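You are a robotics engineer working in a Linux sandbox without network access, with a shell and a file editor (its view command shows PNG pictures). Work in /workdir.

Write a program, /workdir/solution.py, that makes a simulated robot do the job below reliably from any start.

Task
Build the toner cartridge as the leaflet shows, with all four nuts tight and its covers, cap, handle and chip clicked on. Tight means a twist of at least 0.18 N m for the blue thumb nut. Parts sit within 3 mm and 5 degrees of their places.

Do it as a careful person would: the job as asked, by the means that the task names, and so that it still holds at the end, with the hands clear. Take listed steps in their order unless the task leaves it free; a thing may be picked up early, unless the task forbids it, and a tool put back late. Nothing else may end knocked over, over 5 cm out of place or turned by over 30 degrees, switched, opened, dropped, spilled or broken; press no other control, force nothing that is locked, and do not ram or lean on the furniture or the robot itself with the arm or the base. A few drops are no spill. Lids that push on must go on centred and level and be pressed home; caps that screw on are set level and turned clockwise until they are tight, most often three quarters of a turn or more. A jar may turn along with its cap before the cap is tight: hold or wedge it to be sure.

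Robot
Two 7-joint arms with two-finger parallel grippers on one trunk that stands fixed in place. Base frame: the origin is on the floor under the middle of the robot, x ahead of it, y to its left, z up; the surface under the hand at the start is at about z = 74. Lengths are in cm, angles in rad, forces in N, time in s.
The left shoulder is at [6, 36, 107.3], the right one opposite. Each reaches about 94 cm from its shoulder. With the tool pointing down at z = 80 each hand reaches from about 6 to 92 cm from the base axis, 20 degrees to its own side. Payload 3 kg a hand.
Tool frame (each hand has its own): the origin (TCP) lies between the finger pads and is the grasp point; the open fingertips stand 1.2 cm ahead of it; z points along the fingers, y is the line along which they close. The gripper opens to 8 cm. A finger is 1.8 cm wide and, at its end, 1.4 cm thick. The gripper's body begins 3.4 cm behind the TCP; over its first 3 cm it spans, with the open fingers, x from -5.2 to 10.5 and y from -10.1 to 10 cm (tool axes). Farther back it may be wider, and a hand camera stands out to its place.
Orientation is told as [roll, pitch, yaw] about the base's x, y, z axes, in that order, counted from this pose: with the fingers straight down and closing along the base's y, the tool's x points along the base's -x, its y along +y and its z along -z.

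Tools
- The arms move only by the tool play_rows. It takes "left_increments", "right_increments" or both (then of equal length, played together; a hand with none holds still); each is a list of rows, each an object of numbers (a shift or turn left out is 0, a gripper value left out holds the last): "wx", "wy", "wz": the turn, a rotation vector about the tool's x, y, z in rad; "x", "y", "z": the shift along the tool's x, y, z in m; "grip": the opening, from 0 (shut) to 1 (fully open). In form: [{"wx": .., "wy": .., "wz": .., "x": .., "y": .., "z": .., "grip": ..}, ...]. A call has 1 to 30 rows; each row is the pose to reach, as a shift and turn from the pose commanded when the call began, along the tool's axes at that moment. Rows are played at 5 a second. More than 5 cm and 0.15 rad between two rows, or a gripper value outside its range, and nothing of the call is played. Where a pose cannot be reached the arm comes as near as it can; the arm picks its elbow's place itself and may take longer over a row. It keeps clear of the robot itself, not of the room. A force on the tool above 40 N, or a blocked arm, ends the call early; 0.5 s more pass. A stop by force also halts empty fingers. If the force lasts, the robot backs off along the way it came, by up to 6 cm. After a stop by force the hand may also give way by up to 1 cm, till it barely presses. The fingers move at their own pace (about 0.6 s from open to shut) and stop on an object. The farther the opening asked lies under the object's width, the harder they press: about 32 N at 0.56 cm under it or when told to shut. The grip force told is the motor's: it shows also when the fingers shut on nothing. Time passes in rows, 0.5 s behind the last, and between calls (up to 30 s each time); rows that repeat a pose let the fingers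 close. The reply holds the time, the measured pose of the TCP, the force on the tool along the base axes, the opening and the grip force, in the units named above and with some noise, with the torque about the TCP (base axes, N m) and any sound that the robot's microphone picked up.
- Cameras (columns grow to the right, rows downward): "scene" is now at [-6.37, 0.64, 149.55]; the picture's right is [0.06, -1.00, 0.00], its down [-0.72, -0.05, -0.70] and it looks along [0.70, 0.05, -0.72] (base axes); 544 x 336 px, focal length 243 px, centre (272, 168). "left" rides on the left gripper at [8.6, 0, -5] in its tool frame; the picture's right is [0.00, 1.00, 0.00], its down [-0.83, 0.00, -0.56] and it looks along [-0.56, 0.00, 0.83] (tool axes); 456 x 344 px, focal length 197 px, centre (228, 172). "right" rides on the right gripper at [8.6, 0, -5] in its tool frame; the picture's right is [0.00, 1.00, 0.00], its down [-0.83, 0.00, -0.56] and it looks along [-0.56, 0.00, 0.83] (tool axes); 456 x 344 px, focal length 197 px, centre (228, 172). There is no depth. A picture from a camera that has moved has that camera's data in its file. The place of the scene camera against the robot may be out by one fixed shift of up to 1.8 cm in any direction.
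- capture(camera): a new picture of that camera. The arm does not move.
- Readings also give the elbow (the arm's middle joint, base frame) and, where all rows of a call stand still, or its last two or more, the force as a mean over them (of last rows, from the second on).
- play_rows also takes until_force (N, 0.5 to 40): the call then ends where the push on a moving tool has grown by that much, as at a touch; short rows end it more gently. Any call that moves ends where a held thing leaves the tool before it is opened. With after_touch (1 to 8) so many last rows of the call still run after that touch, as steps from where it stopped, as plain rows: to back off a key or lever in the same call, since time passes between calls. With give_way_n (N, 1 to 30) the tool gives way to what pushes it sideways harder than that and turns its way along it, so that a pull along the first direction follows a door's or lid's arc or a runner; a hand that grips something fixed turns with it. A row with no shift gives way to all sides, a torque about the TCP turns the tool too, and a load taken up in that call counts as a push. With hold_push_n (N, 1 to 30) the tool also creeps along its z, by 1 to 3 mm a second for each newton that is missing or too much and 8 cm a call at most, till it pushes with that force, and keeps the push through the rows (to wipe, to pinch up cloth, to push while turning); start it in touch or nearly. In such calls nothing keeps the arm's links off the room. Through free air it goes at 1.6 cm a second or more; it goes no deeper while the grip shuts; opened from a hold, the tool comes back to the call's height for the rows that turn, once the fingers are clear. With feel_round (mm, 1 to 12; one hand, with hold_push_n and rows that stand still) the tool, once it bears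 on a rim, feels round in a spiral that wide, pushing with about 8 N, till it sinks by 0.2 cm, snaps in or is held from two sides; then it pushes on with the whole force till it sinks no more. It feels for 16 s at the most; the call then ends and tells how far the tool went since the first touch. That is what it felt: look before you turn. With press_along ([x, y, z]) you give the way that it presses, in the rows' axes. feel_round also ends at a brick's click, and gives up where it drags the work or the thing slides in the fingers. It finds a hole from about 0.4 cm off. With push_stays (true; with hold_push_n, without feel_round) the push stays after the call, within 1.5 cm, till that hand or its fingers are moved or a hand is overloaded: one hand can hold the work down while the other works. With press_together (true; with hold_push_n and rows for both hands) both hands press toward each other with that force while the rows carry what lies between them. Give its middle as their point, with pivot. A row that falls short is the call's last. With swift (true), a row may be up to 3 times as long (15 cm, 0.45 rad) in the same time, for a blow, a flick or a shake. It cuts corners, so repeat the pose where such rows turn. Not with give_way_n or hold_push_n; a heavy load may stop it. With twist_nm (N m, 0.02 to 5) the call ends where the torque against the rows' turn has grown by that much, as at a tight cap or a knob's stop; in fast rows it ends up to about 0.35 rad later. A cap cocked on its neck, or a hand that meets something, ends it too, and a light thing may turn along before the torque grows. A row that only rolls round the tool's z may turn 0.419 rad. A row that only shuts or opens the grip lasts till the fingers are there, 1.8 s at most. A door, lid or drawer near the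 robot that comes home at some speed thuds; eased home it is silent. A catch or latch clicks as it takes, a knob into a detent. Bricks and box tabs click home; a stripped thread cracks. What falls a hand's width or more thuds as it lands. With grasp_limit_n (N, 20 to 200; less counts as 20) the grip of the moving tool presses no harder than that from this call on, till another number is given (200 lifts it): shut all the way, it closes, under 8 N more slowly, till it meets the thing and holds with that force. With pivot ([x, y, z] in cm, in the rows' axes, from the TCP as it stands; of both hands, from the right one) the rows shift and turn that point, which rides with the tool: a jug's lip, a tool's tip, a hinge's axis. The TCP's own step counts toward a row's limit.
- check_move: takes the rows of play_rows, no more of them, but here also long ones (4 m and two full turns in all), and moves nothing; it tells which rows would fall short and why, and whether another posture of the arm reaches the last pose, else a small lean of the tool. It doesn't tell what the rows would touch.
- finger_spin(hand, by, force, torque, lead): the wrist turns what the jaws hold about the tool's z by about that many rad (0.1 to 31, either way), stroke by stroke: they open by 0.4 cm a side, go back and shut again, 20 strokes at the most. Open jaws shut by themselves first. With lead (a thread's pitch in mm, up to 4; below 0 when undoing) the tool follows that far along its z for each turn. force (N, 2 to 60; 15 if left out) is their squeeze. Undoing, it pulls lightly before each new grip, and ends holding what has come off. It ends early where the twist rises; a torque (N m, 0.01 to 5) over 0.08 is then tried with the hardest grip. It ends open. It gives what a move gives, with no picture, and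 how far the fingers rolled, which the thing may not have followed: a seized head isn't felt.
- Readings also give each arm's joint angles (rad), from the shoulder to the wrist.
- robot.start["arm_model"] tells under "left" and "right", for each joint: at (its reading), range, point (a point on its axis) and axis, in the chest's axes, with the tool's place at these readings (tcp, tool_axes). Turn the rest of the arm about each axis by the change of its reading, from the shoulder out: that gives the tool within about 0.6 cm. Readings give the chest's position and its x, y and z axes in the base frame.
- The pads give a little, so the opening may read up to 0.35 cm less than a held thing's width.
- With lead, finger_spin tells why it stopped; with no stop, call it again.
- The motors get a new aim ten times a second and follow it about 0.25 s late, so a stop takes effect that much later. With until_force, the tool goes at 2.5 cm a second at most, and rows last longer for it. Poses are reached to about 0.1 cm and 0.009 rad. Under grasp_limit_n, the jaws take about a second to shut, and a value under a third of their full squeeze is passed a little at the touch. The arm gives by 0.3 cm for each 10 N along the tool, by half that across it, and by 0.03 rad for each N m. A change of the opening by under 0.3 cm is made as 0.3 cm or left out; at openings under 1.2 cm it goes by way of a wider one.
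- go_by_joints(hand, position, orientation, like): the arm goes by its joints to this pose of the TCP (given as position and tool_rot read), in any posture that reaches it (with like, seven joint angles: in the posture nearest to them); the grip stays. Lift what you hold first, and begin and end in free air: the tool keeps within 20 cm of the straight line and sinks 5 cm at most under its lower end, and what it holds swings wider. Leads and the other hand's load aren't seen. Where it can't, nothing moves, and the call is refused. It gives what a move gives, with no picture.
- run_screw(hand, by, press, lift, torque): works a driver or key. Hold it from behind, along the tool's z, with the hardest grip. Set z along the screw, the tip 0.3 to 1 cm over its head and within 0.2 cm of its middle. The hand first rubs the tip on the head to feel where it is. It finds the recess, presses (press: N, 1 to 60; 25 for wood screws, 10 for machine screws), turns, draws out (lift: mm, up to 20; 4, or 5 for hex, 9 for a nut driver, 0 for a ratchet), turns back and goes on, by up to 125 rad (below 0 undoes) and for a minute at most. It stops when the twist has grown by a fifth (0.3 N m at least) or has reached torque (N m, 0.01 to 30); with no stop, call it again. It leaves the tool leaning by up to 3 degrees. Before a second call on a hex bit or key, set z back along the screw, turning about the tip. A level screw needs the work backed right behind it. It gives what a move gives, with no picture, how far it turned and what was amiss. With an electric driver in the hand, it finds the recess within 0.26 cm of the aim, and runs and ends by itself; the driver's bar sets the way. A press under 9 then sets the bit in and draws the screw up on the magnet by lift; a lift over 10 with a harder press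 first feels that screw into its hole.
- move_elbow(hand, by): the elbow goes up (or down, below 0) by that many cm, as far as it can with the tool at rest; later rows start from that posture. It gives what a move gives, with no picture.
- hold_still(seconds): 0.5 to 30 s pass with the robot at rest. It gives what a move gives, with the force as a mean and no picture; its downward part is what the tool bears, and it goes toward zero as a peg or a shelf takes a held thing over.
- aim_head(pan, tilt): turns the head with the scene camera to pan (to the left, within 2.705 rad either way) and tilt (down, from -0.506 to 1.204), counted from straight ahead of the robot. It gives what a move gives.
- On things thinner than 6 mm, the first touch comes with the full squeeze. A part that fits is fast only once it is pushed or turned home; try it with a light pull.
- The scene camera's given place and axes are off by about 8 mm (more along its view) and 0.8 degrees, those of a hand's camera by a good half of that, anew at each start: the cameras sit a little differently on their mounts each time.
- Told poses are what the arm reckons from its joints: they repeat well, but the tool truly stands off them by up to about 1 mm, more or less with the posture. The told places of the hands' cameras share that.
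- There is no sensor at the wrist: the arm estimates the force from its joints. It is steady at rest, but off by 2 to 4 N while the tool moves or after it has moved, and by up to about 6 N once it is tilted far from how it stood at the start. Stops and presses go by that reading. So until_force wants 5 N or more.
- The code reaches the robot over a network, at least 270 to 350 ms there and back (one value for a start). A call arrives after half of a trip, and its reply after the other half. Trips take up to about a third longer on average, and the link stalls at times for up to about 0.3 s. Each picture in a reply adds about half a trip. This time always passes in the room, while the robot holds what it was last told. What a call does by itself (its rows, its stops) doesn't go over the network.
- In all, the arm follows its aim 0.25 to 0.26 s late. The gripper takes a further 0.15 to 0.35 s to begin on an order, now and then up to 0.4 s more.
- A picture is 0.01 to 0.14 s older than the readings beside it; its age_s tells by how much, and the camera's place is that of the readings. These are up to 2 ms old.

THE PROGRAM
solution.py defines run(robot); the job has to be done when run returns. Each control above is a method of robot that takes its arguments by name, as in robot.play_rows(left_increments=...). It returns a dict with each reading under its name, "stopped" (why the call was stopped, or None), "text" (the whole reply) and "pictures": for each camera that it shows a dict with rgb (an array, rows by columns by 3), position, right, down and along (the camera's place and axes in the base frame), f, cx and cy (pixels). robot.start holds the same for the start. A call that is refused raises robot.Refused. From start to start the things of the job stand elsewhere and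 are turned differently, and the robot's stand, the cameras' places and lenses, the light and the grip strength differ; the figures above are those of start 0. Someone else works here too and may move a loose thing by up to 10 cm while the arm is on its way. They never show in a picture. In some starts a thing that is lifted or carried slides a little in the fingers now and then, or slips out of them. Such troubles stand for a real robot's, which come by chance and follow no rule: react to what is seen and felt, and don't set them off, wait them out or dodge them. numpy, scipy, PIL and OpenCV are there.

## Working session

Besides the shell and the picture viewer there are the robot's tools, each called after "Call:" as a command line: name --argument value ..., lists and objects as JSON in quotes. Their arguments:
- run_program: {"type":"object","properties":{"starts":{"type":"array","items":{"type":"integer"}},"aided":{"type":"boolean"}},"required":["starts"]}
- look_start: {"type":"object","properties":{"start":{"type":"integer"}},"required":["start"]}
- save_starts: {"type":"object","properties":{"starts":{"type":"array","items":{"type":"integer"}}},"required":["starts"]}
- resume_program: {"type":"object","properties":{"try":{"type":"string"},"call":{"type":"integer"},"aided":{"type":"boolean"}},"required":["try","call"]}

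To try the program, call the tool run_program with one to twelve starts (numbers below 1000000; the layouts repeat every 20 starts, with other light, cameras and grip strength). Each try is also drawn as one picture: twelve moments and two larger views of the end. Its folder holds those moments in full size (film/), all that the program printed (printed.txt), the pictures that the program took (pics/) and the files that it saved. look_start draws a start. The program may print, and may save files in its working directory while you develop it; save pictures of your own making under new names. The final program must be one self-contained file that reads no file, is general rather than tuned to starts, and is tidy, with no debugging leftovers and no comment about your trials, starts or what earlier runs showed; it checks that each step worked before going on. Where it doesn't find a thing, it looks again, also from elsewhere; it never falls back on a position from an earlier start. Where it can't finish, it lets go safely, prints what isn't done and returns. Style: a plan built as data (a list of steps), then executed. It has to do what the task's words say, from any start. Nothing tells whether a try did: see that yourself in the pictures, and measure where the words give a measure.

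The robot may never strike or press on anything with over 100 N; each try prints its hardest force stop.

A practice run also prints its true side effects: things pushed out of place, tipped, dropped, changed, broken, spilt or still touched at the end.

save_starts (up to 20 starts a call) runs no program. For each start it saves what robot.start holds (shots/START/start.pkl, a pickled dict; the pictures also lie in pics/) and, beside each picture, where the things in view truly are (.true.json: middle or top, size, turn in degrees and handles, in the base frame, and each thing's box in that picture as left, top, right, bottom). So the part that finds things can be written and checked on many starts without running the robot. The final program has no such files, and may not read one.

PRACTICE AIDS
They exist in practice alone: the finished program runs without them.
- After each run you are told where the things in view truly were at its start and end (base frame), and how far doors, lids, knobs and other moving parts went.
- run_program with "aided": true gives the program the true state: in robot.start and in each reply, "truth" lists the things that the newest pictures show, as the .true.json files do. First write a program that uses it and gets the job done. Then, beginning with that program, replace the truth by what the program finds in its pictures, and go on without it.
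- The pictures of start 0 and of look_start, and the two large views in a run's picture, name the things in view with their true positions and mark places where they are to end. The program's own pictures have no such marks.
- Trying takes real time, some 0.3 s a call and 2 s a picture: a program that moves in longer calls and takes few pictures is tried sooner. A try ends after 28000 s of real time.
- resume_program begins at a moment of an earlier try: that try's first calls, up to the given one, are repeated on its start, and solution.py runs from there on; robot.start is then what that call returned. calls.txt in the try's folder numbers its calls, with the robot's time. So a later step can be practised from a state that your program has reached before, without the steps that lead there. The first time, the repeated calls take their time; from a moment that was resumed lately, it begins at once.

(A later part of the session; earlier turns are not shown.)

```bash
cd /workdir; cat src/10_geometry* src/20_shapes* src/30_fit*
```

```text
"""Builds the toner cartridge of the leaflet with two arms.

Every thing is known by its shape and colours and is found in the pictures of the hand cameras.
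PLAN, at the end, lists the steps. Lengths are in cm, angles in rad; a pose is a 4 x 4 matrix.
"""
import contextlib
import functools
import itertools
import math
from dataclasses import dataclass

import cv2
import numpy as np
from scipy import ndimage
from scipy.spatial import cKDTree
from scipy.spatial.transform import Rotation

# ---------------------------------------------------------------- poses

X, Y, Z = np.eye(3)
HALF = math.pi / 2
RANDOM = np.random.default_rng(0)


def unit(v):
    return v / np.maximum(np.linalg.norm(v, axis=-1, keepdims=True), 1e-9)


def wrap(angle):
    return (angle + math.pi) % (2 * math.pi) - math.pi


def pose(at=(0, 0, 0), turn=np.eye(3)):
    """One pose, or many if given many places or turns."""
    at, turn = np.asarray(at, float), np.asarray(turn, float)
    out = np.tile(np.eye(4), np.broadcast_shapes(at.shape[:-1], turn.shape[:-2]) + (1, 1))
    out[..., :3, 3], out[..., :3, :3] = at, turn
    return out


def shift(x=0.0, y=0.0, z=0.0):
    return pose((x, y, z))


def spin(vector):
    return pose(turn=Rotation.from_rotvec(vector).as_matrix())


def flat(x, y, z, yaw=0.0):
    return shift(x, y, z) @ spin(Z * yaw)


def inverse(frame):
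    return np.linalg.inv(frame)


def apply(frame, points):
    return np.asarray(points, float) @ frame[:3, :3].T + frame[:3, 3]


def twist(frame):
    """Shift and rotation vector of a pose."""
    return np.r_[frame[:3, 3], Rotation.from_matrix(frame[:3, :3]).as_rotvec()]


def untwist(six):
    return pose(six[..., :3]) @ spin(six[..., 3:])


def heading(frame):
    return math.atan2(frame[1, 0], frame[0, 0])


def turn_between(a, b):
    """The shortest turn that takes direction a to direction b."""
    return spin(unit(np.cross(a, b)) * math.acos(np.clip(np.dot(a, b), -1, 1)))


def slant(frame):
    """Angle between a pose's z and the vertical."""
    return np.arccos(np.clip(frame[..., 2, 2], -1, 1))


def apart(a, b):
    """Distance and angle between two poses."""
    trace = (a[..., :3, :3] * b[..., :3, :3]).sum((-2, -1))
    return np.linalg.norm(a[..., :3, 3] - b[..., :3, 3], axis=-1), np.arccos(np.clip((trace - 1) / 2, -1, 1))


def alike(a, b, distance, angle):
    gap, turn = apart(a, b)
    return (gap < distance) & (turn < angle)


def spaced(low, high, step):
    count = max(1, int(round((high - low) / step)))
    return low + (np.arange(count) + 0.5) * (high - low) / count


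def grid(*axes):
    return np.stack(np.meshgrid(*axes, indexing="ij"), -1).reshape(-1, len(axes))


def some(count, total):
    """So many indices, spread evenly over a total."""
    return np.linspace(0, total - 1, count).round().astype(int)


# ---------------------------------------------------------------- shapes

# Each paint: two tints (log red / green, log blue / green) between which it lies, how far it
# strays from them, and the range of its log brightness.
PALETTE = {
    "slate": ((-0.07, 0.045), (-0.05, 0.025), 0.025, 3.9, 5.3),
    "black": ((0.01, -0.01), (0.13, -0.17), 0.032, 0.0, 4.5),
    "grey": ((0.0, 0.0), (0.02, -0.02), 0.02, 4.15, 5.0),
    "white": ((0.025, -0.04), (0.055, -0.11), 0.028, 4.6, 6.0),
    "cream": ((0.05, -0.11), (0.085, -0.17), 0.025, 4.3, 5.6),
    "brown": ((0.25, -0.38), (0.36, -0.56), 0.04, 4.0, 5.1),
    "yellow": ((0.1, -0.45), (0.16, -0.95), 0.05, 4.0, 5.5),
    "teal": ((-0.3, -0.04), (-0.9, -0.08), 0.05, 3.5, 5.2),
    "orange": ((0.45, -0.42), (0.66, -0.95), 0.06, 3.8, 5.4),
    "blue": ((-0.22, 0.25), (-0.5, 0.5), 0.05, 3.4, 5.3),
    "red": ((0.55, -0.08), (1.1, -0.18), 0.08, 3.3, 5.2),
    "green": ((-0.25, -0.38), (-0.46, -0.72), 0.06, 3.5, 5.3),
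    "circuit": ((-0.25, -0.2), (0.15, -0.6), 0.1, 2.5, 4.8),
}
PAINTS = list(PALETTE)
DIRECTIONS = np.array([(math.sqrt(1 - z * z) * math.cos(2.4 * i), math.sqrt(1 - z * z) * math.sin(2.4 * i), z)
                       for i, z in enumerate(spaced(-1, 1, 2 / 64))])


class Shape:
    """A thing made of boxes and rods along its axes.

    lines holds the edges that show in pictures (point, direction); skin holds points of its
    surface (point, index of the paint there).
    """

    def __init__(self, paint="black", step=0.5):
        self.paint, self.step = paint, step
        self.boxes, self.rods = np.zeros((0, 2, 3)), []
        self.lines, self.skin = np.zeros((0, 6)), np.zeros((0, 4))
        self.sketches = {}

    def line(self, a, b):
        way = unit(np.subtract(b, a, dtype=float))
        points = a + np.outer(spaced(0, math.dist(a, b), self.step), way)
        self.lines = np.r_[self.lines, np.c_[points, np.tile(way, (len(points), 1))]]
        return self

    def loop(self, xs, ys, zs):
        """The edges of a rectangle: one of the three is a number, the others are ranges."""
        corners = grid(*[np.atleast_1d(v) for v in (xs, ys, zs)])
        for a, b in ((0, 1), (1, 3), (3, 2), (2, 0)):
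            self.line(corners[a], corners[b])
        return self

    def circle(self, centre, axis, radius):
        along, u, v = np.roll(np.eye(3), -axis, 0)
        angles = spaced(0, 2 * math.pi, min(self.step / radius, 0.5))[:, None]
        out = u * np.cos(angles) + v * np.sin(angles)
        return np.c_[centre + radius * out, np.cross(along, out)]

    def ring(self, centre, axis, radius):
        self.lines = np.r_[self.lines, self.circle(centre, axis, radius)]
        return self

    def coat(self, points, paint):
        self.skin = np.r_[self.skin, np.c_[points, np.full(len(points), PAINTS.index(paint or self.paint))]]

    def label(self, xs, ys, zs, paint):
        """A rectangle of another paint on one of the faces."""
        low, high = np.array([(np.min(v), np.max(v)) for v in (xs, ys, zs)]).T
        under = ((self.skin[:, :3] > low - 0.05) & (self.skin[:, :3] < high + 0.05)).all(1)
        self.skin[under, 3] = PAINTS.index(paint)
        return self.loop(xs, ys, zs)

    def box(self, xs, ys, zs, edges="all", paint=None):
        spans = xs, ys, zs = sorted(xs), sorted(ys), sorted(zs)
        self.boxes = np.r_[self.boxes, np.array(spans, float).T[None]]
        for face in range(3):
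            self.coat(grid(*[span if i == face else spaced(*span, self.step) for i, span in enumerate(spans)]), paint)
        if edges:
            self.loop(xs, ys, zs[1])
        if edges == "all":
            self.loop(xs, ys, zs[0])
            for x, y in itertools.product(xs, ys):
                self.line((x, y, zs[0]), (x, y, zs[1]))
        return self

    def rod(self, centre, axis, span, radius, rims=(0, 1), outlined=True, paint=None):
        centre, along = np.array(centre, float), np.eye(3)[axis]
        self.rods.append((centre, axis, sorted(span), radius, outlined))
        hoops = [(station, radius) for station in spaced(*sorted(span), self.step)]
        for station, size in hoops + list(itertools.product(span, spaced(0, radius, self.step))):
            self.coat(self.circle(centre + along * station, axis, size)[:, :3], paint)
        for end in rims:
            self.ring(centre + along * span[end], axis, radius)
        return self

    def add(self, other, frame):
        """Joins another shape to this one; the frame turns it by quarter turns about z only."""
        turn = frame[:3, :3].round()
        self.boxes = np.r_[self.boxes, np.sort(apply(frame, other.boxes), axis=1)]
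        for centre, axis, span, radius, outlined in other.rods:
            along = turn[:, axis]
            self.rods.append((apply(frame, centre), int(np.abs(along).argmax()),
                              sorted(np.multiply(span, along.sum())), radius, outlined))
        self.lines = np.r_[self.lines, np.c_[apply(frame, other.lines[:, :3]), other.lines[:, 3:] @ turn.T]]
        self.skin = np.r_[self.skin, np.c_[apply(frame, other.skin[:, :3]), other.skin[:, 3]]]
        return self

    def edges(self, eye):
        """Edge points and their directions, with the outlines of the rods as seen from eye."""
        lines = [self.lines]
        for centre, axis, span, radius, outlined in self.rods:
            along = np.eye(3)[axis]
            out = (eye - centre) * (1 - along)
            near = min(radius / max(np.linalg.norm(out), 1e-6), 1.0)
            stations = centre + np.outer(spaced(*span, self.step), along)
            for side in (-1, 1) if outlined else ():
                rim = near * unit(out) + side * math.sqrt(1 - near ** 2) * np.cross(along, unit(out))
                lines.append(np.c_[stations + radius * rim, np.tile(along, (len(stations), 1))])
        return np.hsplit(np.concatenate(lines), 2)

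    def hides(self, eye, points, grow=-0.03):
        """Which of the points lie behind this shape as seen from eye."""
        rays = points - eye
        rays = np.where(np.abs(rays) < 1e-9, 1e-9, rays)
        a = (self.boxes[:, 0] - grow - eye).T[..., None] / rays.T[:, None]
        b = (self.boxes[:, 1] + grow - eye).T[..., None] / rays.T[:, None]
        enter, leave = np.minimum(a, b).max(0), np.maximum(a, b).min(0)
        hidden = ((enter < leave) & (enter < 1) & (leave > 0)).any(0)
        for centre, axis, span, radius, _ in self.rods:
            across = 1 - np.eye(3)[axis]
            start, way = (eye - centre) * across, rays * across
            square = (way ** 2).sum(1) + 1e-12
            middle = -(way @ start) / square
            half = np.sqrt(np.maximum(middle ** 2 - (start @ start - (radius + grow) ** 2) / square, 0))
            ends = (centre[axis] + np.array([[span[0] - grow], [span[1] + grow]]) - eye[axis]) / rays[:, axis]
            enter, leave = np.maximum(middle - half, ends.min(0)), np.minimum(middle + half, ends.max(0))
            hidden |= (enter < leave) & (enter < 1) & (leave > 0)
        return hidden

    def distance(self, points):
        """How far each point is from this shape; below zero inside it."""
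        middles, halves = self.boxes.mean(1), (self.boxes[:, 1] - self.boxes[:, 0]) / 2
        gaps = [np.abs(points.T[:, None] - middles.T[..., None]) - halves.T[..., None]]
        for centre, axis, span, radius, _ in self.rods:
            offset = np.roll((points - centre).T, -axis, 0)
            axial = np.abs(offset[0] - (span[0] + span[1]) / 2) - (span[1] - span[0]) / 2
            gaps.append(np.array([np.hypot(offset[1], offset[2]) - radius, axial, np.minimum(axial, 0)])[:, None])
        gaps = np.concatenate(gaps, 1)
        return (np.sqrt((np.maximum(gaps, 0) ** 2).sum(0)) + np.minimum(gaps.max(0), 0)).min(0)

    def corners(self):
        """The corners of its boxes and points on the rims of its rods."""
        rims = [self.circle(centre + np.eye(3)[axis] * end, axis, radius)[:, :3]
                for centre, axis, span, radius, _ in self.rods for end in span]
        return np.concatenate([grid(*box.T) for box in self.boxes] + rims)

    def middle(self):
        return (self.corners.min(0) + self.corners.max(0)) / 2

    def radius(self):
        return float(np.linalg.norm(np.ptp(self.corners, axis=0))) / 2

    def lowest(self, frames):
        """The height of its lowest point, at one pose or at many."""
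        return (frames[..., 2, :3] @ self.corners.T).min(-1) + frames[..., 2, 3]

    def sketch(self, direction, count=64):
        """The shape as seen from one of DIRECTIONS.

        Gives points on its skin with their paints, points on its edges with their directions, and
        points just outside its outline.
        """
        if direction not in self.sketches:
            view = DIRECTIONS[direction]
            eye = self.middle + 60 * view
            skin = self.skin[RANDOM.permutation(len(self.skin))[:12 * count]]
            skin = skin[~self.hides(eye, skin[:, :3])]
            around = 0.4 * self.step * unit(np.cross(view, DIRECTIONS[some(6, 64)] + 0.01))
            inner = np.all([self.hides(eye, eye + 2 * (skin[:, :3] + off - eye), 0) for off in around], axis=0)
            skin = skin[inner] if inner.sum() > 8 else skin
            points, ways = self.edges(eye)
            shown = ~self.hides(eye, points) & (np.abs(ways @ view) < 0.95)
            points, ways = points[shown], ways[shown]
            rarity = (np.abs(ways @ ways[some(40, len(ways))].T) > 0.9).sum(1).clip(2) ** -0.6
            drawn = np.searchsorted(np.cumsum(rarity), spaced(0, rarity.sum(), rarity.sum() / (3 * count)))
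            points, ways = points[drawn], ways[drawn]
            across = unit(np.cross(ways, view)) * min(1.2 * self.step, 0.6)
            halo = np.r_[points + across, points - across]
            halo = halo[~self.hides(eye, eye + 2 * (halo - eye), 0.5 * min(self.step, 0.5))]
            edges = some(count, len(points))
            self.sketches[direction] = np.c_[skin[some(count, len(skin))], points[edges], ways[edges],
                                             halo[some(count, len(halo))]].astype(np.float32)
        return self.sketches[direction]


# ---------------------------------------------------------------- the things

TABLE, PLATE, RAIL, TIP = 74.0, 0.58, 1.5, 1.22
WALL, END_WALL = 3.6, 3.8
STUD_X, PIN_X, HOPPER_X = -2.34, 7.05, -5.27
SLOTS = {"auger": (-5.245, 1.6), "supply": (-0.437, 1.67), "developer": (1.463, 2.06),
         "drum": (3.815, 1.9), "charge": (5.765, 2.46)}


def housing_shape():
    """x points to the rear, y to the left; the origin is under the middle of the box."""
    shape = Shape().box((-7.84, 7.84), (-14, 14), (0.06, 0.3), edges=None).loop((-7.84, 7.84), (-14, 14), 0.06)
    for xs in ((-7.84, -7.27), (-3.23, -1.49), (6.88, 7.84)):
        shape.box(xs, (-12.6, 12.6), (0, WALL - 0.03), edges="top")
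    cuts = [-7.84] + [x + side for x, _ in SLOTS.values() for side in (-0.345, 0.345)] + [7.84]
    for side in (-1, 1):
        ys = (side * 12.6, side * 14)
        for front, rear in zip(cuts[::2], cuts[1::2]):
            shape.box((front, rear), ys, (0, END_WALL - 0.2), edges=None)
            shape.box((front + 0.185 * (front > -7), rear - 0.185 * (rear < 7)), ys, (3.5, END_WALL), edges="top")
        for x in cuts:
            shape.line((x, ys[1], 0 if abs(x) > 7 else 2.4), (x, ys[1], END_WALL - 0.2))
        for x, bottom in SLOTS.values():
            shape.box((x - 0.345, x + 0.345), ys, (0, bottom), edges=None)
        shape.box((2.3, 2.9), (side * 12.15, side * 12.6), (0, WALL), edges=None)
        for x, y, top, radius in ((STUD_X, 6.2, 5.45, 0.3), (STUD_X, 13.3, 5.9, 0.3),
                                  (PIN_X, 13.3, 4.65, 0.25), (7.3, 9, 4.0, 0.25)):
            shape.rod((x, side * y, 0), 2, (WALL, top), radius, (), False, "white" if top > 5 else None)
    shape.box((-9.43, -7.84), (7.85, 11.2), (0.06, 1.53)).box((-8.9, -8.56), (8.84, 10.22), (1.53, 2.3), edges=None)
    return shape.label(-7.84, (-8.8, 0.3), (0.75, 3.1), "white")


def roller_shape(paint, radius, core=None):
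< truncated lines 338-361 >
...etering_shape():
    shape = Shape("white", 0.4).box((-12.28, 12.28), (-0.7, 0.7), (0, 0.58))
    shape.box((-11.8, 11.8), (0.7, 2.71), (0, 0.16), edges="top", paint="brown")
    return shape.ring((-6.2, 0, 0.58), 2, 0.335).ring((6.2, 0, 0.58), 2, 0.335)


def guard_shape():
    shape = Shape("orange", 0.4).box((-12.2, 12.2), (-2.64, 2.64), (0, 0.26), edges="top")
    shape.box((-2.97, 2.97), (-0.3, 0.2), (0.26, 1.95))
    return shape.ring((-9, 2.09, 0.26), 2, 0.29).ring((9, 2.09, 0.26), 2, 0.29)


def nut_shape():
    shape = Shape("blue", 0.2).rod((0, 0, 0), 2, (0.5, 1.5), 1.3).rod((0, 0, 0), 2, (0, 0.5), 0.7, rims=(0,))
    return shape.ring((0, 0, 1.5), 2, 0.31).ring((0, 0, 0), 2, 0.31)


def cap_shape():
    return Shape("red", 0.2).rod((0, 0, 0), 2, (0, 1.42), 1.29).ring((0, 0, 0), 2, 0.95)


def chip_shape():
    shape = Shape("cream", 0.2).box((-1.29, 1.29), (-0.56, 0.56), (0, 1.48))
    return shape.label((-1.2, 1.2), (-0.47, 0.47), 1.48, "circuit")


def handle_shape():
    shape = Shape("green", 0.3).box((-3.55, 3.55), (-0.74, 0.74), (2.05, 2.75))
    for side in (-1, 1):
        shape.box((side * 2.4, side * 3.58), (-0.78, 0.78), (0, 2.05))
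    return shape


def mat_shape():
    return Shape("slate", 0.7).box((-5.47, 5.47), (-14, 14), (0.03, PLATE))


def tray_shape():
    shape = Shape("slate", 0.8).box((-15.97, 15.97), (-13.46, 13.46), (0.03, PLATE))
    for x in (-7, 7):
        shape.box((x - 0.38, x + 0.38), (-12.95, 12.95), (PLATE, RAIL), edges="top")
    for x in (-12.5, -3.5, 3.5, 12.5):
        shape.box((x - 0.38, x + 0.38), (-12.35, -9.2), (PLATE, RAIL), edges="top")
    return shape


def rack_shape():
    shape = Shape("slate", 0.8).box((-15.96, 15.96), (-13.42, 13.42), (0.03, PLATE))
    for x in (-13.2, 13.2):
        shape.box((x - 0.4, x + 0.4), (-12.8, 12.8), (PLATE, 2.9), edges="top")
    return shape


def leaflet_shape():
    """A board wider than the leaflet, to keep clear of."""
    return Shape("white", 2.0).box((0, 0.6), (-32, 32), (0, 30), edges=None)


@functools.lru_cache(maxsize=None)
def hand_shape(opening, whole=True):
    """A hand with its camera and wrist, or only what that camera sees of it, in the tool frame."""
    shape = Shape("black", 1.0).box((-2.1, 2.1), (-10.3, 10.3), (-5.5, -3.3))
    for side in (-1, 1):
        inner = side * opening / 2
        shape.box((-0.9, 0.9), (inner, inner + side * 1.4), (-0.6, TIP), edges=None)
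        shape.box((-1.0, 1.0), (inner + side * 0.8, inner + side * 2.0), (-1.4, -0.6), edges=None)
        shape.box((-1.1, 1.1), (inner + side * 0.8, inner + side * 2.6), (-3.6, -1.4), edges=None)
    if whole:
        shape.box((-2.1, 2.1), (-10.3, 10.3), (-10.5, -5.5)).box((-5.35, 0), (-1.8, 1.8), (-8.5, -4.45))
        shape.box((2, 11.15), (-1.5, 1.5), (-8.5, -4.75)).rod((0, 0, 0), 2, (-26, -10.5), 5.2, rims=())
    return shape


# ---------------------------------------------------------------- fitting shapes to pictures

def tints(rgb):
    """log red / green, log blue / green and log brightness of each pixel."""
    logs = np.log(cv2.GaussianBlur(np.asarray(rgb, np.float32), (0, 0), 0.7) + 8)
    return np.stack([logs[..., 0] - logs[..., 1], logs[..., 2] - logs[..., 1], logs.mean(-1)], -1)


def colour_cast(rgb):
    """How far a camera's colours are off, judged by the slate-blue plates beside the wooden table."""
    slate, wood = np.array([-0.06, 0.038, 4.77]), np.array([0.18, -0.28])
    values = tints(rgb).reshape(-1, 3)
    values = values[values[:, 2] > 4.2]
    counts = np.histogram2d(values[:, 0], values[:, 1], 160, [(-0.8, 0.8)] * 2)[0]
    casts = grid(*[np.arange(-0.22, 0.225, 0.01)] * 2)
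    support = [ndimage.gaussian_filter(counts, blur)[tuple(((casts + tint + 0.8) * 100).astype(int).T)]
               for tint, blur in ((slate[:2], 1.5), (wood, 4))]
    plates = np.linalg.norm(values[:, :2] - slate[:2] - casts[np.argmax(support[0] * support[1])], axis=1) < 0.04
    return np.median(values[plates], axis=0) - slate if plates.any() else np.zeros(3)


class Picture:
    """A picture, the pose of its camera (right, down, along), and the hands that stood in front of it."""

    def __init__(self, data, name, mount=np.eye(4), cast=0.0, hands=()):
        axes = np.stack([data["right"], data["down"], data["along"]], 1)
        self.name, self.cast, self.hands = name, cast, list(hands)
        self.told = pose(data["position"], Rotation.from_matrix(axes).as_matrix())
        self.camera = self.told @ mount
        self.focal, self.middle = data["f"], np.array([data["cx"], data["cy"]])
        self.rgb = np.asarray(data["rgb"], np.float32)
        self.size = np.array(self.rgb.shape[1::-1])
        self.maps = {}

    @property
    def eye(self):
        return self.camera[:3, 3]

    def project(self, points):
        local = (points - self.eye) @ self.camera[:3, :3]
        return self.middle + self.focal * local[..., :2] / np.maximum(local[..., 2:], 1e-3)

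    def rays(self, pixels):
        flat_part = (np.asarray(pixels, float) - self.middle) / self.focal
        return unit(np.concatenate([flat_part, np.ones_like(flat_part[..., :1])], -1) @ self.camera[:3, :3].T)

    def on_level(self, pixels, height):
        rays = self.rays(pixels)
        return self.eye + rays * (height - self.eye[2]) / np.minimum(rays[..., 2:], -1e-3)

    def inside(self, pixels, border=3):
        return ((pixels > border) & (pixels < self.size - border)).all(-1)

    def shows(self, points, others=()):
        """Which points are in the picture and not behind a hand or another body."""
        shown = self.inside(self.project(points))
        for shape, frame in self.hands + list(others):
            back = inverse(frame)
            shown[shown] = ~shape.hides(apply(back, self.eye), apply(back, points[shown]), 0.08)
        return shown

    def sample(self, pixels, image=None):
        """Values of the picture, or of an image of its size, at these pixels."""
        image = self.rgb if image is None else image
        spots = pixels.reshape(-1, 2).astype(np.float32) - 0.5
        padded = np.resize(spots, (-(-max(len(spots), 1) // 512) * 512, 2)).reshape(-1, 512, 2)
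        values = cv2.remap(image, padded, None, cv2.INTER_LINEAR, borderMode=cv2.BORDER_REPLICATE)
        return values.reshape((-1,) + image.shape[2:])[:len(spots)].reshape(pixels.shape[:-1] + image.shape[2:])

    def evidence(self, blur):
        """For each pixel, spread by blur: how like each paint it is, the doubled angle of the edge
        there (two values), and whether it is free of the hands."""
        if not self.maps:
            tint = tints(self.rgb) - np.float32(self.cast)
            maps = []
            for a, b, stray, darkest, lightest in PALETTE.values():
                way, off = np.float32(b) - np.float32(a), tint[..., :2] - np.float32(a)
                off -= np.clip(off @ way / (way @ way), 0, 1)[..., None] * way
                shade = np.maximum(np.maximum(darkest - tint[..., 2], tint[..., 2] - lightest), 0)
                maps.append(1 / (1 + ((off ** 2).sum(-1) / (1.5 * stray) ** 2 + (shade / 0.15) ** 2) ** 2))
            smooth = cv2.GaussianBlur(np.sqrt(self.rgb + 10), (0, 0), 0.8)
            gx, gy = (cv2.Sobel(smooth, cv2.CV_32F, *order) / 8 for order in ((1, 0), (0, 1)))
            xx, yy, xy = (gx * gx).sum(2), (gy * gy).sum(2), (gx * gy).sum(2)
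            maps += [(xx - yy) / (xx + yy + 0.15), 2 * xy / (xx + yy + 0.15)]
            self.maps[0] = np.stack(maps, -1).astype(np.float32)
        if blur not in self.maps:
            free = np.zeros(self.rgb.shape[:2], np.float32)
            free[2:-2, 2:-2] = 1
            for shape, frame in self.hands:
                for box in shape.boxes:
                    corners = apply(frame, grid(*box.T))
                    if ((corners - self.eye) @ self.camera[:3, 2] > 1).all():
                        cv2.fillConvexPoly(free, cv2.convexHull(self.project(corners).astype(np.int32)), 0)
            spread = cv2.GaussianBlur(self.maps[0], (0, 0), blur)
            spread[..., -2:] *= math.hypot(1, blur / 1.5)
            self.maps[blur] = np.dstack([spread, free])
        return self.maps[blur]

    def rate(self, shape, frames, blur=0.7, skip=1):
        """How well the shape at each of the poses explains the picture, and how much of it is in view."""
        maps = self.evidence(blur).reshape(-1, len(PAINTS) + 3)
        local = (inverse(self.camera) @ frames).astype(np.float32)
        turns, places = local[:, :3, :3].transpose(0, 2, 1), local[:, None, :3, 3]
        eyes = -(turns @ places.transpose(0, 2, 1))[..., 0] - shape.middle
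        used, index = np.unique((eyes @ DIRECTIONS.T).argmax(1), return_inverse=True)
        sketch = np.array([shape.sketch(direction)[::skip] for direction in used])[index]

        def spots(points):
            seen = points @ turns + places
            flat_part = seen[..., :2] / np.maximum(seen[..., 2:], 1)
            pixels = np.clip(flat_part * self.focal + np.float32(self.middle), 0, self.size - 1).astype(int)
            return pixels[..., 1] * self.size[0] + pixels[..., 0], flat_part

        (skin, _), (edge, rays), (halo, _) = spots(sketch[..., :3]), spots(sketch[..., 4:7]), spots(sketch[..., 10:])
        ways = sketch[..., 7:10] @ turns
        dx, dy = np.moveaxis(unit(ways[..., :2] - rays * ways[..., 2:]), -1, 0)
        along_edge = np.maximum(maps[edge, -3] * (dy * dy - dx * dx) - maps[edge, -2] * 2 * dx * dy, -0.2)
        merit = ((maps[skin, sketch[..., 3].astype(int)] - 0.3) * maps[skin, -1]
                 + (0.1 - 0.6 * maps[halo, PAINTS.index(shape.paint)]) * maps[halo, -1]
                 + (along_edge - 0.2) * maps[edge, -1])
        return merit.mean(1), maps[skin, -1].mean(1)

    def edges_of(self, shape, frame, others=()):
        """The edge points of a body that should show, their pixels and the normals there."""
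        eye = apply(inverse(frame), self.eye)
        points, tangents = shape.edges(eye)
        keep = self.inside(self.project(apply(frame, points)))
        keep[keep] = ~shape.hides(eye, points[keep])
        keep[keep] = self.shows(apply(frame, points[keep]), others)
        points, tangents = apply(frame, points[keep]), tangents[keep] @ frame[:3, :3].T
        pixels = self.project(points)
        ways = self.project(points + 0.01 * tangents) - pixels
        seen_across = np.linalg.norm(np.cross(unit(points - self.eye), tangents), axis=1) > 0.25
        normals = unit(ways)[:, ::-1] * [1, -1]
        return points[seen_across], pixels[seen_across], normals[seen_across]

    def nearest_edges(self, pixels, normals, reach):
        """For each pixel, how far along its normal the likeliest edge lies, and its strength."""
        steps = np.arange(-reach - 1.0, reach + 1.01, 0.5)
        spots = pixels[:, None] + normals[:, None] * steps[:, None]
        sideways = (normals[:, ::-1] * [1, -1])[:, None]
        profile = sum(self.sample(spots + sideways * side) for side in (-0.8, 0, 0.8)) / 3
        slope = np.linalg.norm(ndimage.gaussian_filter1d(profile, 1.0, axis=1, order=1), axis=2) * 2
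        left, centre, right = slope[:, :-2], slope[:, 1:-1], slope[:, 2:]
        peak = (centre > left) & (centre >= right) & (centre > 0.2 * slope.max(1, keepdims=True))
        merit = peak * np.sqrt(centre) * np.exp(-(steps[1:-1] / reach) ** 2)
        rows, best = np.arange(len(pixels)), merit.argmax(1)
        a, b, c = left[rows, best], centre[rows, best], right[rows, best]
        offset = steps[1:-1][best] + 0.25 * (a - c) / np.minimum(a - 2 * b + c, -1e-6)
        found = merit[rows, best] > 0
        return np.where(found, offset, reach), b * found


@dataclass(eq=False)
class Body:
    """A shape at a pose. play: how far a fit may shift and turn it along its own axes."""
    shape: Shape
    frame: np.ndarray
    play: tuple = (1e-4,) * 6
    name: str = ""
    match: float = 0.0
    rating: float = 0.0

    @property
    def centre(self):
        return apply(self.frame, self.shape.middle)

    @property
    def merit(self):
        return self.match + self.rating


def fit(pictures, bodies, others=(), mounts=None, reaches=(5, 3, 2, 1.5, 1.5)):
    """Moves the bodies until their edges lie on those in the pictures.

    mounts names the cameras that may be corrected too, each with its play. Sets each body's match,
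    the share of its edge points that lie on an edge, and returns the cameras' corrections.
    """
    mounts = mounts or {}
    slots = {name: 6 * (len(bodies) + i) for i, name in enumerate(mounts)}
    weights = 1 / np.concatenate([body.play for body in bodies] + list(mounts.values())) ** 2
    state = np.zeros(len(weights))
    frames, cameras = [body.frame for body in bodies], [picture.camera for picture in pictures]
    for reach in reaches:
        rows, errors, strengths, owners = [], [], [], []
        for picture, (i, body) in itertools.product(pictures, enumerate(bodies)):
            rest = [(b.shape, b.frame) for b in bodies if b is not body] + list(others)
            points, pixels, normals = picture.edges_of(body.shape, body.frame, rest)
            error, strength = picture.nearest_edges(pixels, normals, reach)
            local = (points - picture.eye) @ picture.camera[:3, :3]
            pull = np.c_[normals, -(normals * local[:, :2]).sum(1) / local[:, 2]] * picture.focal / local[:, 2:]
            own = pull @ picture.camera[:3, :3].T @ body.frame[:3, :3]
            row = np.zeros((len(points), len(state)))
            row[:, 6 * i:6 * i + 6] = np.c_[own, np.cross(apply(inverse(body.frame), points), own)]
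            if picture.name in slots:
                row[:, slots[picture.name]:slots[picture.name] + 6] = -np.c_[pull, np.cross(local, pull)]
            rows.append(row)
            errors.append(error)
            strengths.append(strength)
            owners.append(np.full(len(points), i))
        rows, errors, strengths, owners = map(np.concatenate, (rows, errors, strengths, owners))
        trust = strengths ** 2 / (strengths ** 2 + 8.0 ** 2)
        step = np.zeros(len(state))
        for scale in (0.6, 0.4, 0.3, 0.3):
            weight = trust / (1 + ((errors - rows @ step) / (scale * reach)) ** 2) ** 2
            normal = rows.T @ (rows * weight[:, None]) + np.diag(weights)
            step = np.linalg.solve(normal, rows.T @ (weight * errors) - weights * state)
        state += step
        for i, body in enumerate(bodies):
            body.frame = frames[i] @ untwist(state[6 * i:6 * i + 6])
        for picture, camera in zip(pictures, cameras):
            if picture.name in slots:
                picture.camera = camera @ untwist(state[slots[picture.name]:][:6])
    on_edge = (strengths > 4) * np.exp(-((errors - rows @ step) / 0.9) ** 2)
    for i, body in enumerate(bodies):
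        body.match = float(on_edge[owners == i].sum() / max((owners == i).sum(), 12))
    return {name: untwist(state[slot:slot + 6]) for name, slot in slots.items()}
```

```bash
cd /workdir; sed -n 32,62p src/20_shapes.py; cat src/40_kinds.py src/45_search.py src/50_arms.py
```

```text
    return shape.label(-7.84, (-8.8, 0.3), (0.75, 3.1), "white")


def roller_shape(paint, radius, core=None):
    """A roller along x; an auger has a core, and flights out to the radius."""
    shape = Shape(paint).rod((0, 0, 0), 0, (-11.78, 11.78), core or radius, () if core else (0, 1))
    for side in (-1, 1):
        shape.rod((0, 0, 0), 0, (side * 11.78, side * 12.5), 0.5, rims=(1,), paint="white")
        shape.rod((0, 0, 0), 0, (side * 12.5, side * 13.88), 0.3, rims=(1,), paint="white")
    return shape


def bar_shape():
    shape = Shape("white", 0.3).box((-7.55, 7.55), (-0.7, 0.7), (0, 0.79))
    for z in (0, 0.79):
        shape.ring((-2.65, 0, z), 2, 0.335).ring((6.74, 0, z), 2, 0.29)
    return shape


def lid_shape():
    shape = Shape("black", 0.4).box((-12.42, 12.42), (-2.57, 2.27), (0.4, 0.8), edges="top")
    shape.box((-12, 12), (-1.9, 1.9), (0, 0.4), edges=None).label((-11.42, -5.4), (-1.6, 1.43), 0.82, "white")
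    for side in (-1, 1):
        shape.box((side * 2.8, side * 3.2), (-0.5, 0.5), (0.8, 1.6))
    return shape.rod((8.8, 0, 0), 2, (0.8, 1.63), 0.9, rims=(1,)).ring((8.8, 0, 1.63), 2, 0.63)


def metering_shape():
    shape = Shape("white", 0.4).box((-12.28, 12.28), (-0.7, 0.7), (0, 0.58))
    shape.box((-11.8, 11.8), (0.7, 2.71), (0, 0.16), edges="top", paint="brown")
    return shape.ring((-6.2, 0, 0.58), 2, 0.335).ring((6.2, 0, 0.58), 2, 0.335)


# ---------------------------------------------------------------- kinds of things, and how to hold them

DOWNWARD = pose(turn=np.diag([-1.0, 1.0, -1.0]))
ABOUT_FACE = spin(Z * math.pi)
UPRIGHT, ON_SIDE, OTHER_SIDE, UPSIDE_DOWN, ON_END = X * 0, X * HALF, X * -HALF, X * math.pi, Y * HALF


def tool_at(at, yaw=0.0, pitch=0.0):
    """A tool that points down; pitch lifts its camera."""
    return flat(*at, yaw) @ spin(Y * pitch) @ DOWNWARD


@dataclass(eq=False)
class Grip:
    """The tool's pose in a part's frame, how wide the part is there, and how poor a hold it is."""
    frame: np.ndarray
    width: float
    cost: float

    @property
    def to_take(self):
        return min(self.width + 1.4, 8.0)

    @property
    def to_leave(self):
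        return max(self.width + 0.6, 1.5)


def from_above(x, y, tips, yaws, width, cost=0.0):
    """Grips on an upright part, with the fingertips down to the given height."""
    return [Grip(tool_at((x, y, tips + TIP * math.cos(pitch) + 0.9 * abs(math.sin(pitch))), yaw, pitch), width,
                 cost + abs(pitch)) for yaw in yaws for pitch in np.arange(-4, 7) / 10]


def all_round(closing, width, across, heights, cost=0.0):
    """Grips from every side on a small part; the fingers close along its x or y on a face of the given extent."""
    spans = [[0], spaced(-across / 2, across / 2, 0.15)]
    face = grid(spans[closing], spans[1 - closing], spaced(*heights, 0.15))
    yaws = np.array([0, math.pi]) + (HALF if closing == 0 else 0)
    offsets = pose(grid([-0.7, -0.4, 0, 0.4, 0.7], [0], [0, -0.25, -0.5, -0.75, -1.0]))
    frames = np.concatenate([tool_at(face.mean(0), yaw, pitch) @ offsets
                             for yaw in yaws for pitch in np.arange(-24, 24) * math.pi / 24])
    on_pad = np.einsum("gij,pj->gpi", inverse(frames)[:, [0, 2]], np.c_[face, np.ones(len(face))])
    cover = (np.abs(on_pad - [0, 0.25]) < 0.85).all(2).mean(1)
    cover = cover / cover.max() - 0.3 * np.abs(on_pad[..., 0].mean(1))
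    return [Grip(frame, width, cost + 1 - share) for frame, share in zip(frames, cover) if share > 0.2]


@dataclass(eq=False)
class Kind:
    """What is known of a kind of thing.

    level: how high above the table its lowest point is likely to be. rests: the turns in which it
    may lie. round_axis: an axis about which it may turn unseen. twin: whether it is the same when
    turned end for end. holes: points on its top that tell its two ends apart.
    """
    shape: Shape
    level: float
    grips: list = ()
    rests: tuple = (UPRIGHT,)
    round_axis: int = None
    twin: bool = True
    holes: tuple = ()

    @property
    def small(self):
        return self.shape.radius < 5

    def lying(self, rest):
        """Its pose in one of its rests, with its middle over the origin and its lowest point there."""
        turned = spin(rest) @ shift(*-self.shape.middle)
        return shift(z=-self.shape.lowest(turned)) @ turned

    def at_rest(self, frame):
        """The pose, tipped into the nearest of its rests."""
        up, ups = frame[2, :3], spin(np.array(self.rests))[:, 2, :3]
        if self.round_axis is not None:
            along, parts = np.eye(3)[self.round_axis], ups[:, self.round_axis]
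            ups = np.outer(parts, along) + np.outer(np.sqrt(1 - parts ** 2), unit(up * (1 - along)))
        middle = shift(*self.shape.middle)
        return frame @ middle @ turn_between(ups[(ups @ up).argmax()], up) @ inverse(middle)

    def is_resting(self, frame):
        return bool(alike(frame, self.at_rest(frame), 1, 0.003))

    def play(self, shifts, turns):
        play = np.r_[np.ones(3) * shifts, np.ones(3) * turns]
        if self.round_axis is not None:
            play[3 + self.round_axis] = 1e-4
        return play

    def same_as(self, frame):
        """The poses that can't be told from this one."""
        if self.round_axis == 2:
            level = math.atan2(frame[2, 1], frame[2, 0]) + HALF
            return frame @ spin(np.outer(level + np.arange(24) * math.pi / 12, Z))
        frames = np.array([frame, frame @ ABOUT_FACE] if self.twin else [frame])
        if self.round_axis == 0:
            rolls = np.arange(-3, 4) / 10
            return np.concatenate([f @ spin(np.outer(rolls - math.atan2(f[2, 1], f[2, 2]), X)) for f in frames])
        return frames

    def off(self, frame, goal):
        """How far a thing is from a goal, and by what angle it is turned from it."""
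        error = inverse(goal) @ frame
        distance = np.linalg.norm(apply(error, self.shape.middle) - self.shape.middle)
        if self.round_axis is None:
            return distance, apart(self.same_as(error), np.eye(4))[1].min()
        along = error[self.round_axis, self.round_axis]
        return distance, math.acos(min(abs(along) if self.round_axis == 0 else along, 1))


def roller_kind(paint, radius, core=None):
    grips = from_above(-4.4, 0, -0.45, [0], 2 * radius) + from_above(0, 0, -0.45, [0], 2 * radius, 1.5)
    return Kind(roller_shape(paint, radius, core), 2.6 - (core or radius), grips, round_axis=0)


LENGTHWISE, CROSSWISE = (-HALF, HALF), (0, math.pi)
KINDS = {
    "mat": Kind(mat_shape(), 0.03),
    "rack": Kind(rack_shape(), 0.03),
    "tray": Kind(tray_shape(), 0.03, twin=False),
    "housing": Kind(housing_shape(), 0.0, from_above(-7.55, 0, 2.2, LENGTHWISE, 0.57), twin=False),
    "auger": roller_kind("white", 1.05, 0.46),
    "supply": roller_kind("yellow", 0.8),
    "developer": roller_kind("black", 1.0),
    "charge": roller_kind("grey", 0.65),
    "drum": roller_kind("teal", 1.2),
    "bar": Kind(bar_shape(), RAIL, from_above(3.2, 0, 0.15, [0], 1.4) + from_above(0.8, 0, 0.15, CROSSWISE, 1.4, 0.4),
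                twin=False, holes=((-2.65, 0, 0.79), (6.74, 0, 0.79))),
    "lid": Kind(lid_shape(), RAIL, from_above(0, 0, 0.92, LENGTHWISE, 6.4), twin=False),
    "metering": Kind(metering_shape(), RAIL, from_above(0, 0, 0.24, CROSSWISE, 1.4), twin=False),
    "guard": Kind(guard_shape(), RAIL,
                  from_above(0, -0.05, 0.45, LENGTHWISE, 5.94) + from_above(0, -0.05, 0.45, CROSSWISE, 0.5, 0.3),
                  twin=False, holes=((-9, 2.09, 0.26), (9, 2.09, 0.26))),
    "nut": Kind(nut_shape(), 0.4, all_round(0, 2.6, 0.9, (0.5, 1.5)),
                (UPRIGHT, X * 0.69, ON_SIDE, UPSIDE_DOWN), round_axis=2),
    "cap": Kind(cap_shape(), 0.4, all_round(0, 2.58, 0.9, (0, 1.42)),
                (UPRIGHT, X * 0.35, ON_SIDE, UPSIDE_DOWN), round_axis=2),
    "chip": Kind(chip_shape(), 0.4, all_round(0, 2.58, 1.12, (0, 1.48)) + all_round(1, 1.12, 2.58, (0, 1.48)),
                 (UPRIGHT, ON_SIDE, OTHER_SIDE, UPSIDE_DOWN, ON_END)),
    "handle": Kind(handle_shape(), 0.4, from_above(0, 0, 1.3, CROSSWISE, 1.48) + all_round(0, 7.16, 1.56, (0.6, 2.75)),
                   (UPRIGHT, ON_SIDE, OTHER_SIDE, UPSIDE_DOWN)),
}


# ---------------------------------------------------------------- searching pictures for things

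def guesses(pictures, kind, shape, spots, levels, vacant, count=40):
    """The likeliest poses of a thing that lies on one of the levels, over one of the spots (x, y)."""
    paint, radius = PAINTS.index(shape.paint), shape.radius
    own = shape.skin[shape.skin[:, 3] == paint, :3]
    anchor = np.r_[own[np.linalg.norm(own - shape.middle, axis=1).argmin()], 1]
    yaws = spaced(0, math.pi if kind.twin and len(kind.rests) == 1 else 2 * math.pi, np.clip(1.2 / radius, 0.1, 0.5))
    turned = np.concatenate([spin(np.outer(yaws, Z)) @ kind.lying(rest) for rest in kind.rests])
    turned[:, :2, 3] -= (turned @ anchor)[:, :2]
    blur, least = (10, 0.05) if shape.paint == "slate" else (1.2, 0.3)
    seeds = []
    for level in levels:
        points = np.c_[spots, np.full(len(spots), TABLE + level + (turned @ anchor)[:, 2].mean())]
        seen = np.array([p.sample(p.project(points), p.evidence(blur)[..., [paint, -1]]) for p in pictures])
        likely = (seen[..., 0] * seen[..., 1]).sum(0) >= least * seen[..., 1].sum(0)
        likely &= seen[..., 1].any(0) | (radius > 12) & np.any([p.inside(p.project(points)) for p in pictures], 0)
        seeds += [(x, y, TABLE + level) for x, y in spots[likely]]
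    if not seeds:
        return np.zeros((0, 4, 4))
    frames = (pose(RANDOM.permutation(seeds)[:30000 // len(turned)])[:, None] @ turned).reshape(-1, 4, 4)
    frames = frames[np.argsort(-sum(picture.rate(shape, frames, 2.5, skip=3)[0] for picture in pictures))[:3000]]
    cells = np.c_[frames[:, :2, 3] / min(radius, 2.5), 2 * frames[:, :3, 0], 1.4 * frames[:, :3, 2]].round()
    frames = frames[np.sort(np.unique(cells, axis=0, return_index=True)[1])]
    return frames[vacant(frames)][:count]


def rating(pictures, shape, frames, blur=0.7):
    """The mean rating of poses over the pictures, each counted by how much of the shape it shows."""
    merits, shares = np.array([picture.rate(shape, frames, blur) for picture in pictures]).transpose(1, 0, 2)
    return merits.sum(0) / np.maximum(shares.sum(0).max(), 1)


def improve(pictures, shape, frames, play, vacant=None, level=False, rounds=14):
    """Lets each guess wander, by ever smaller steps, to where it rates best; gives the best first.

    A level guess turns only about the vertical.
    """
    centre = shift(*shape.middle)
    for i in range(rounds):
        if not len(frames):
            break
        scale, blur = 0.1 ** (i / rounds), (2.5, 1.2, 0.7)[3 * i // rounds]
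        steps = RANDOM.normal(size=(len(frames), 32, 6)) * (RANDOM.random((len(frames), 32, 6)) < 0.45)
        steps[:, 0] = 0
        steps[..., 3:] = steps[..., 3:4] * frames[:, None, 2, :3] * play[3:].max() if level else steps[..., 3:] * play[3:]
        steps[..., :3] *= play[:3]
        tries = np.repeat(frames, 32, 0) @ centre @ untwist(steps.reshape(-1, 6) * scale) @ inverse(centre)
        merits = rating(pictures, shape, tries, blur).reshape(-1, 32)
        order = np.argsort(-merits.max(1))[:max(8, int(0.85 * len(frames)))]
        frames = tries.reshape(-1, 32, 4, 4)[order, merits.argmax(1)[order]]
        frames = frames[vacant(frames)] if vacant else frames
    return frames


def judged(pictures, shape, frame, play, others, level=False):
    """A Body fitted to the pictures from this pose, with its match and rating."""
    play = np.minimum(play, np.repeat((0.4, 0.15), 3))
    if level:
        play[3:] = np.maximum(play[3:] * np.abs(frame[2, :3]), 1e-4)
    body = Body(shape, frame, play)
    fit(pictures, [body], others, reaches=(3, 2, 1.5, 1.5))
    body.rating = rating(pictures, shape, body.frame[None])[0]
    return body


def pick_out(pictures, shape, frames, play, others, vacant=None, level=False):
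    """Improves guessed poses, and fits the best few that differ."""
    distinct = []
    for frame in improve(pictures, shape, frames, play, vacant, level):
        if len(distinct) < 4 and not any(alike(frame, other, 0.25, 0.08) for other in distinct):
            distinct.append(frame)
    return [judged(pictures, shape, frame, play, others, level) for frame in distinct]


def likeliest(pictures, kind, bodies, play, others):
    """The best of the bodies; one that lies in none of its rests has to be clearly better than one that does."""
    best = best_of(bodies)
    if best is None:
        return None
    resting = [body for body in bodies if kind.is_resting(body.frame)]
    if best not in resting:
        resting += pick_out(pictures, best.shape, np.array([kind.at_rest(best.frame)] * 8), play, others, level=True)
    return best_of(resting) if best_of(resting).merit + 0.1 > best.merit else best


def best_of(bodies):
    return max(filter(None, bodies), key=lambda body: body.merit, default=None)


def right_way_round(pictures, kind, body, others):
    """The body, or the same turned end for end if that explains the pictures better."""
    middle = shift(*body.shape.middle)
    turned = body.frame @ middle @ ABOUT_FACE @ inverse(middle)
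    level = kind.is_resting(body.frame)
    if kind.holes:
        if hole_shade(pictures, kind, turned) > hole_shade(pictures, kind, body.frame):
            return body
        return judged(pictures, body.shape, turned, body.play, others, level)
    return best_of([body] + pick_out(pictures, body.shape, np.array([turned] * 12), 2 * body.play, others, level=level))


def hole_shade(pictures, kind, frame):
    """How much lighter than their surroundings the places of a thing's holes are."""
    shade = 0.0
    for picture, hole in itertools.product(pictures, kind.holes):
        points = apply(frame, hole + np.outer([0, -0.55, 0.55], X))
        if picture.shows(points).all():
            light = np.log(picture.sample(picture.project(points)) + 8)[:, 0]
            shade += light[0] - light[1:].mean()
    return shade


# ---------------------------------------------------------------- arms

SIGHT = np.array([-0.5624, 0, 0.8269])
LENS = np.array([8.6, 0, -5.0])


class Trouble(Exception):
    """Something did not go as it should."""


class Arm:
    """One arm: where it is, where it was told to be, what it holds, and its moves."""

    def __init__(self, robot, name, news):
        self.robot, self.name, self.news = robot, name, news
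        self.side = 1 if name == "left" else -1
        self.shoulder = np.add(robot.start["chest position"], robot.start["arm_model"][name]["point"][0])
        self.home = tool_at((45, 48 * self.side, 98))
        self.aim = self.tool
        self.mount, self.cast = np.eye(4), None
        self.held, self.move, self.in_hand = None, None, None
        self.shunned, self.clicks, self.pressing = [], 0, False

    def reading(self, what):
        return self.news[f"{self.name}_{what}"]

    @property
    def tool(self):
        turn = Rotation.from_euler("xyz", self.reading("tool_rot")).as_matrix()
        return pose(self.reading("position"), turn) @ DOWNWARD

    @property
    def opening(self):
        return round(self.reading("opening"), 1)

    def easiest_yaw(self, tools):
        """The yaw in the middle of the wrist's range at the tool's place."""
        offset = tools[..., :3, 3] - self.shoulder
        return np.arctan2(offset[..., 1], offset[..., 0]) - 0.785 * self.side

    def yaw(self, tools):
        middle = self.easiest_yaw(tools)
        yaw = np.arctan2(-tools[..., 1, 0] - tools[..., 0, 1], tools[..., 1, 1] - tools[..., 0, 0])
        return middle + wrap(yaw - middle)

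    def spare(self, tools):
        """By how many cm the poses lie within the arm's reach and the wrist's range."""
        pointing = tools[..., :3, 2]
        wrist = tools[..., :3, 3] - 20.7 * pointing - self.shoulder
        along = (wrist * pointing).sum(-1)
        stretch = np.hypot(along, np.linalg.norm(wrist - along[..., None] * pointing, axis=-1) - 8.8)
        return np.minimum(71.9 - stretch, 20 * (2.65 - np.abs(self.yaw(tools) - self.easiest_yaw(tools))))

    def strain(self, tools, steepest=1.1):
        """How awkward the poses are for this arm; infinite where it can't take them."""
        spare, lean, roll = self.spare(tools), math.pi - slant(tools), np.abs(tools[..., 2, 1])
        cost = (lean + 2 * roll + 0.15 * np.maximum(3 - spare, 0) + 0.05 * np.abs(self.yaw(tools) - self.yaw(self.aim))
                + 0.004 * apart(tools, self.aim)[0] + sum(2 * alike(tools, bad, 1.5, 0.35) for bad in self.shunned))
        return np.where((spare > 0.5) & (lean < steepest) & (roll < 0.4), cost, np.inf)

    def path(self, start, goal, step):
        """Tool poses, a row apart, from one pose to another."""
        a, b = (np.r_[f[:3, 3], self.yaw(f), twist(turn_between(-Z, f[:3, 2]))[3:]] for f in (start, goal))
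        turn = abs(b[3] - a[3]) + np.linalg.norm(b[4:] - a[4:])
        count = max(1, math.ceil(max(np.linalg.norm(b[:3] - a[:3]) / step, turn / min(0.14, step / 12))))
        between = (a + (b - a) * (i + 1) / count for i in range(count))
        return [shift(*c[:3]) @ spin(c[4:]) @ spin(Z * c[3]) @ DOWNWARD for c in between]

    def rows(self, rows, **options):
        """Plays rows; returns why they were stopped, or None."""
        reply = self.robot.play_rows(**{f"{self.name}_increments": rows}, **options)
        self.news.update(reply)
        self.clicks += any(sound in str(reply.get("heard")) for sound in ("snap", "click"))
        if reply["stopped"] or "hold_push_n" in options or any("out of reach" in key for key in reply):
            self.aim = self.tool
        else:
            last = np.array([rows[-1].get(key, 0) for key in ("x", "y", "z", "wx", "wy", "wz")])
            self.aim = self.aim @ untwist(last * np.repeat((100, 1), 3))
        if self.held:
            self.held.frame = self.tool @ self.in_hand
            if self.opening < max(self.move.grip.width - 0.7, 0.25):
                lost, self.held = self.held, None
                lost.frame = shift(z=TABLE + 1 - lost.shape.lowest(lost.frame)) @ lost.frame
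                raise Trouble(f"the {lost.name} slipped out of the fingers")
        return reply["stopped"]

    def play(self, frames, opening=None, **options):
        """Plays the poses as rows; returns why they were stopped, or None."""
        while frames:
            steps = [twist(inverse(self.aim) @ frame) / np.repeat((100, 1), 3) for frame in frames[:30]]
            rows = [dict(zip(("x", "y", "z", "wx", "wy", "wz"), map(float, step)))
                    for step in itertools.takewhile(lambda s: np.linalg.norm(s[3:]) < 2.8, steps)]
            if opening is not None:
                rows[0]["grip"] = min(opening / 8, 1.0)
            stopped = self.rows(rows, **options)
            if stopped or not alike(self.aim, frames[len(rows) - 1], 0.01, 0.001):
                return stopped or "fell short"
            frames = frames[len(rows):]
        return None

    def open(self, opening):
        self.held = None
        self.play([self.aim], opening)

    def shut(self):
        self.play([self.aim], 0.0)

    def feel(self, goal, step, force):
        """Moves slowly to the goal; returns whether something stood in the way."""
        return bool(self.play(self.path(self.aim, goal, step), until_force=force))

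    def trim(self):
        """In free air: takes what the tool stands off its aim as lasting."""
        error = twist(inverse(self.aim) @ self.tool)
        self.aim = self.aim @ untwist(error * (0.6 if np.linalg.norm(error[:3]) < 0.2 else 1))

    def go(self, legs, opening=None):
        """Moves through free air, by legs: each a goal and the length of its rows."""
        frames = [self.aim]
        for goal, step in legs:
            frames += [] if alike(frames[-1], goal, 1e-3, 1e-4) else self.path(frames[-1], goal, step)
        stopped = self.play(frames[1:] + [goal], opening)
        self.trim()
        if not alike(self.tool, goal, 1.0, 0.06):
            self.shunned.append(goal)
            raise Trouble(f"the {self.name} arm did not get there ({stopped})")

    def settle(self, goal, step=1.5):
        """Moves through free air to just this pose."""
        for _ in range(2):
            if not alike(self.tool, goal, 0.07, 0.006):
                self.go([(goal, step)])

    def back_off(self, distance=2.5):
        """Draws the hand back along its fingers."""
        goal = self.tool @ shift(z=-distance)
        self.pressing = False
        self.play(self.path(self.aim, goal, 1.0) + [goal])
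        self.trim()
```

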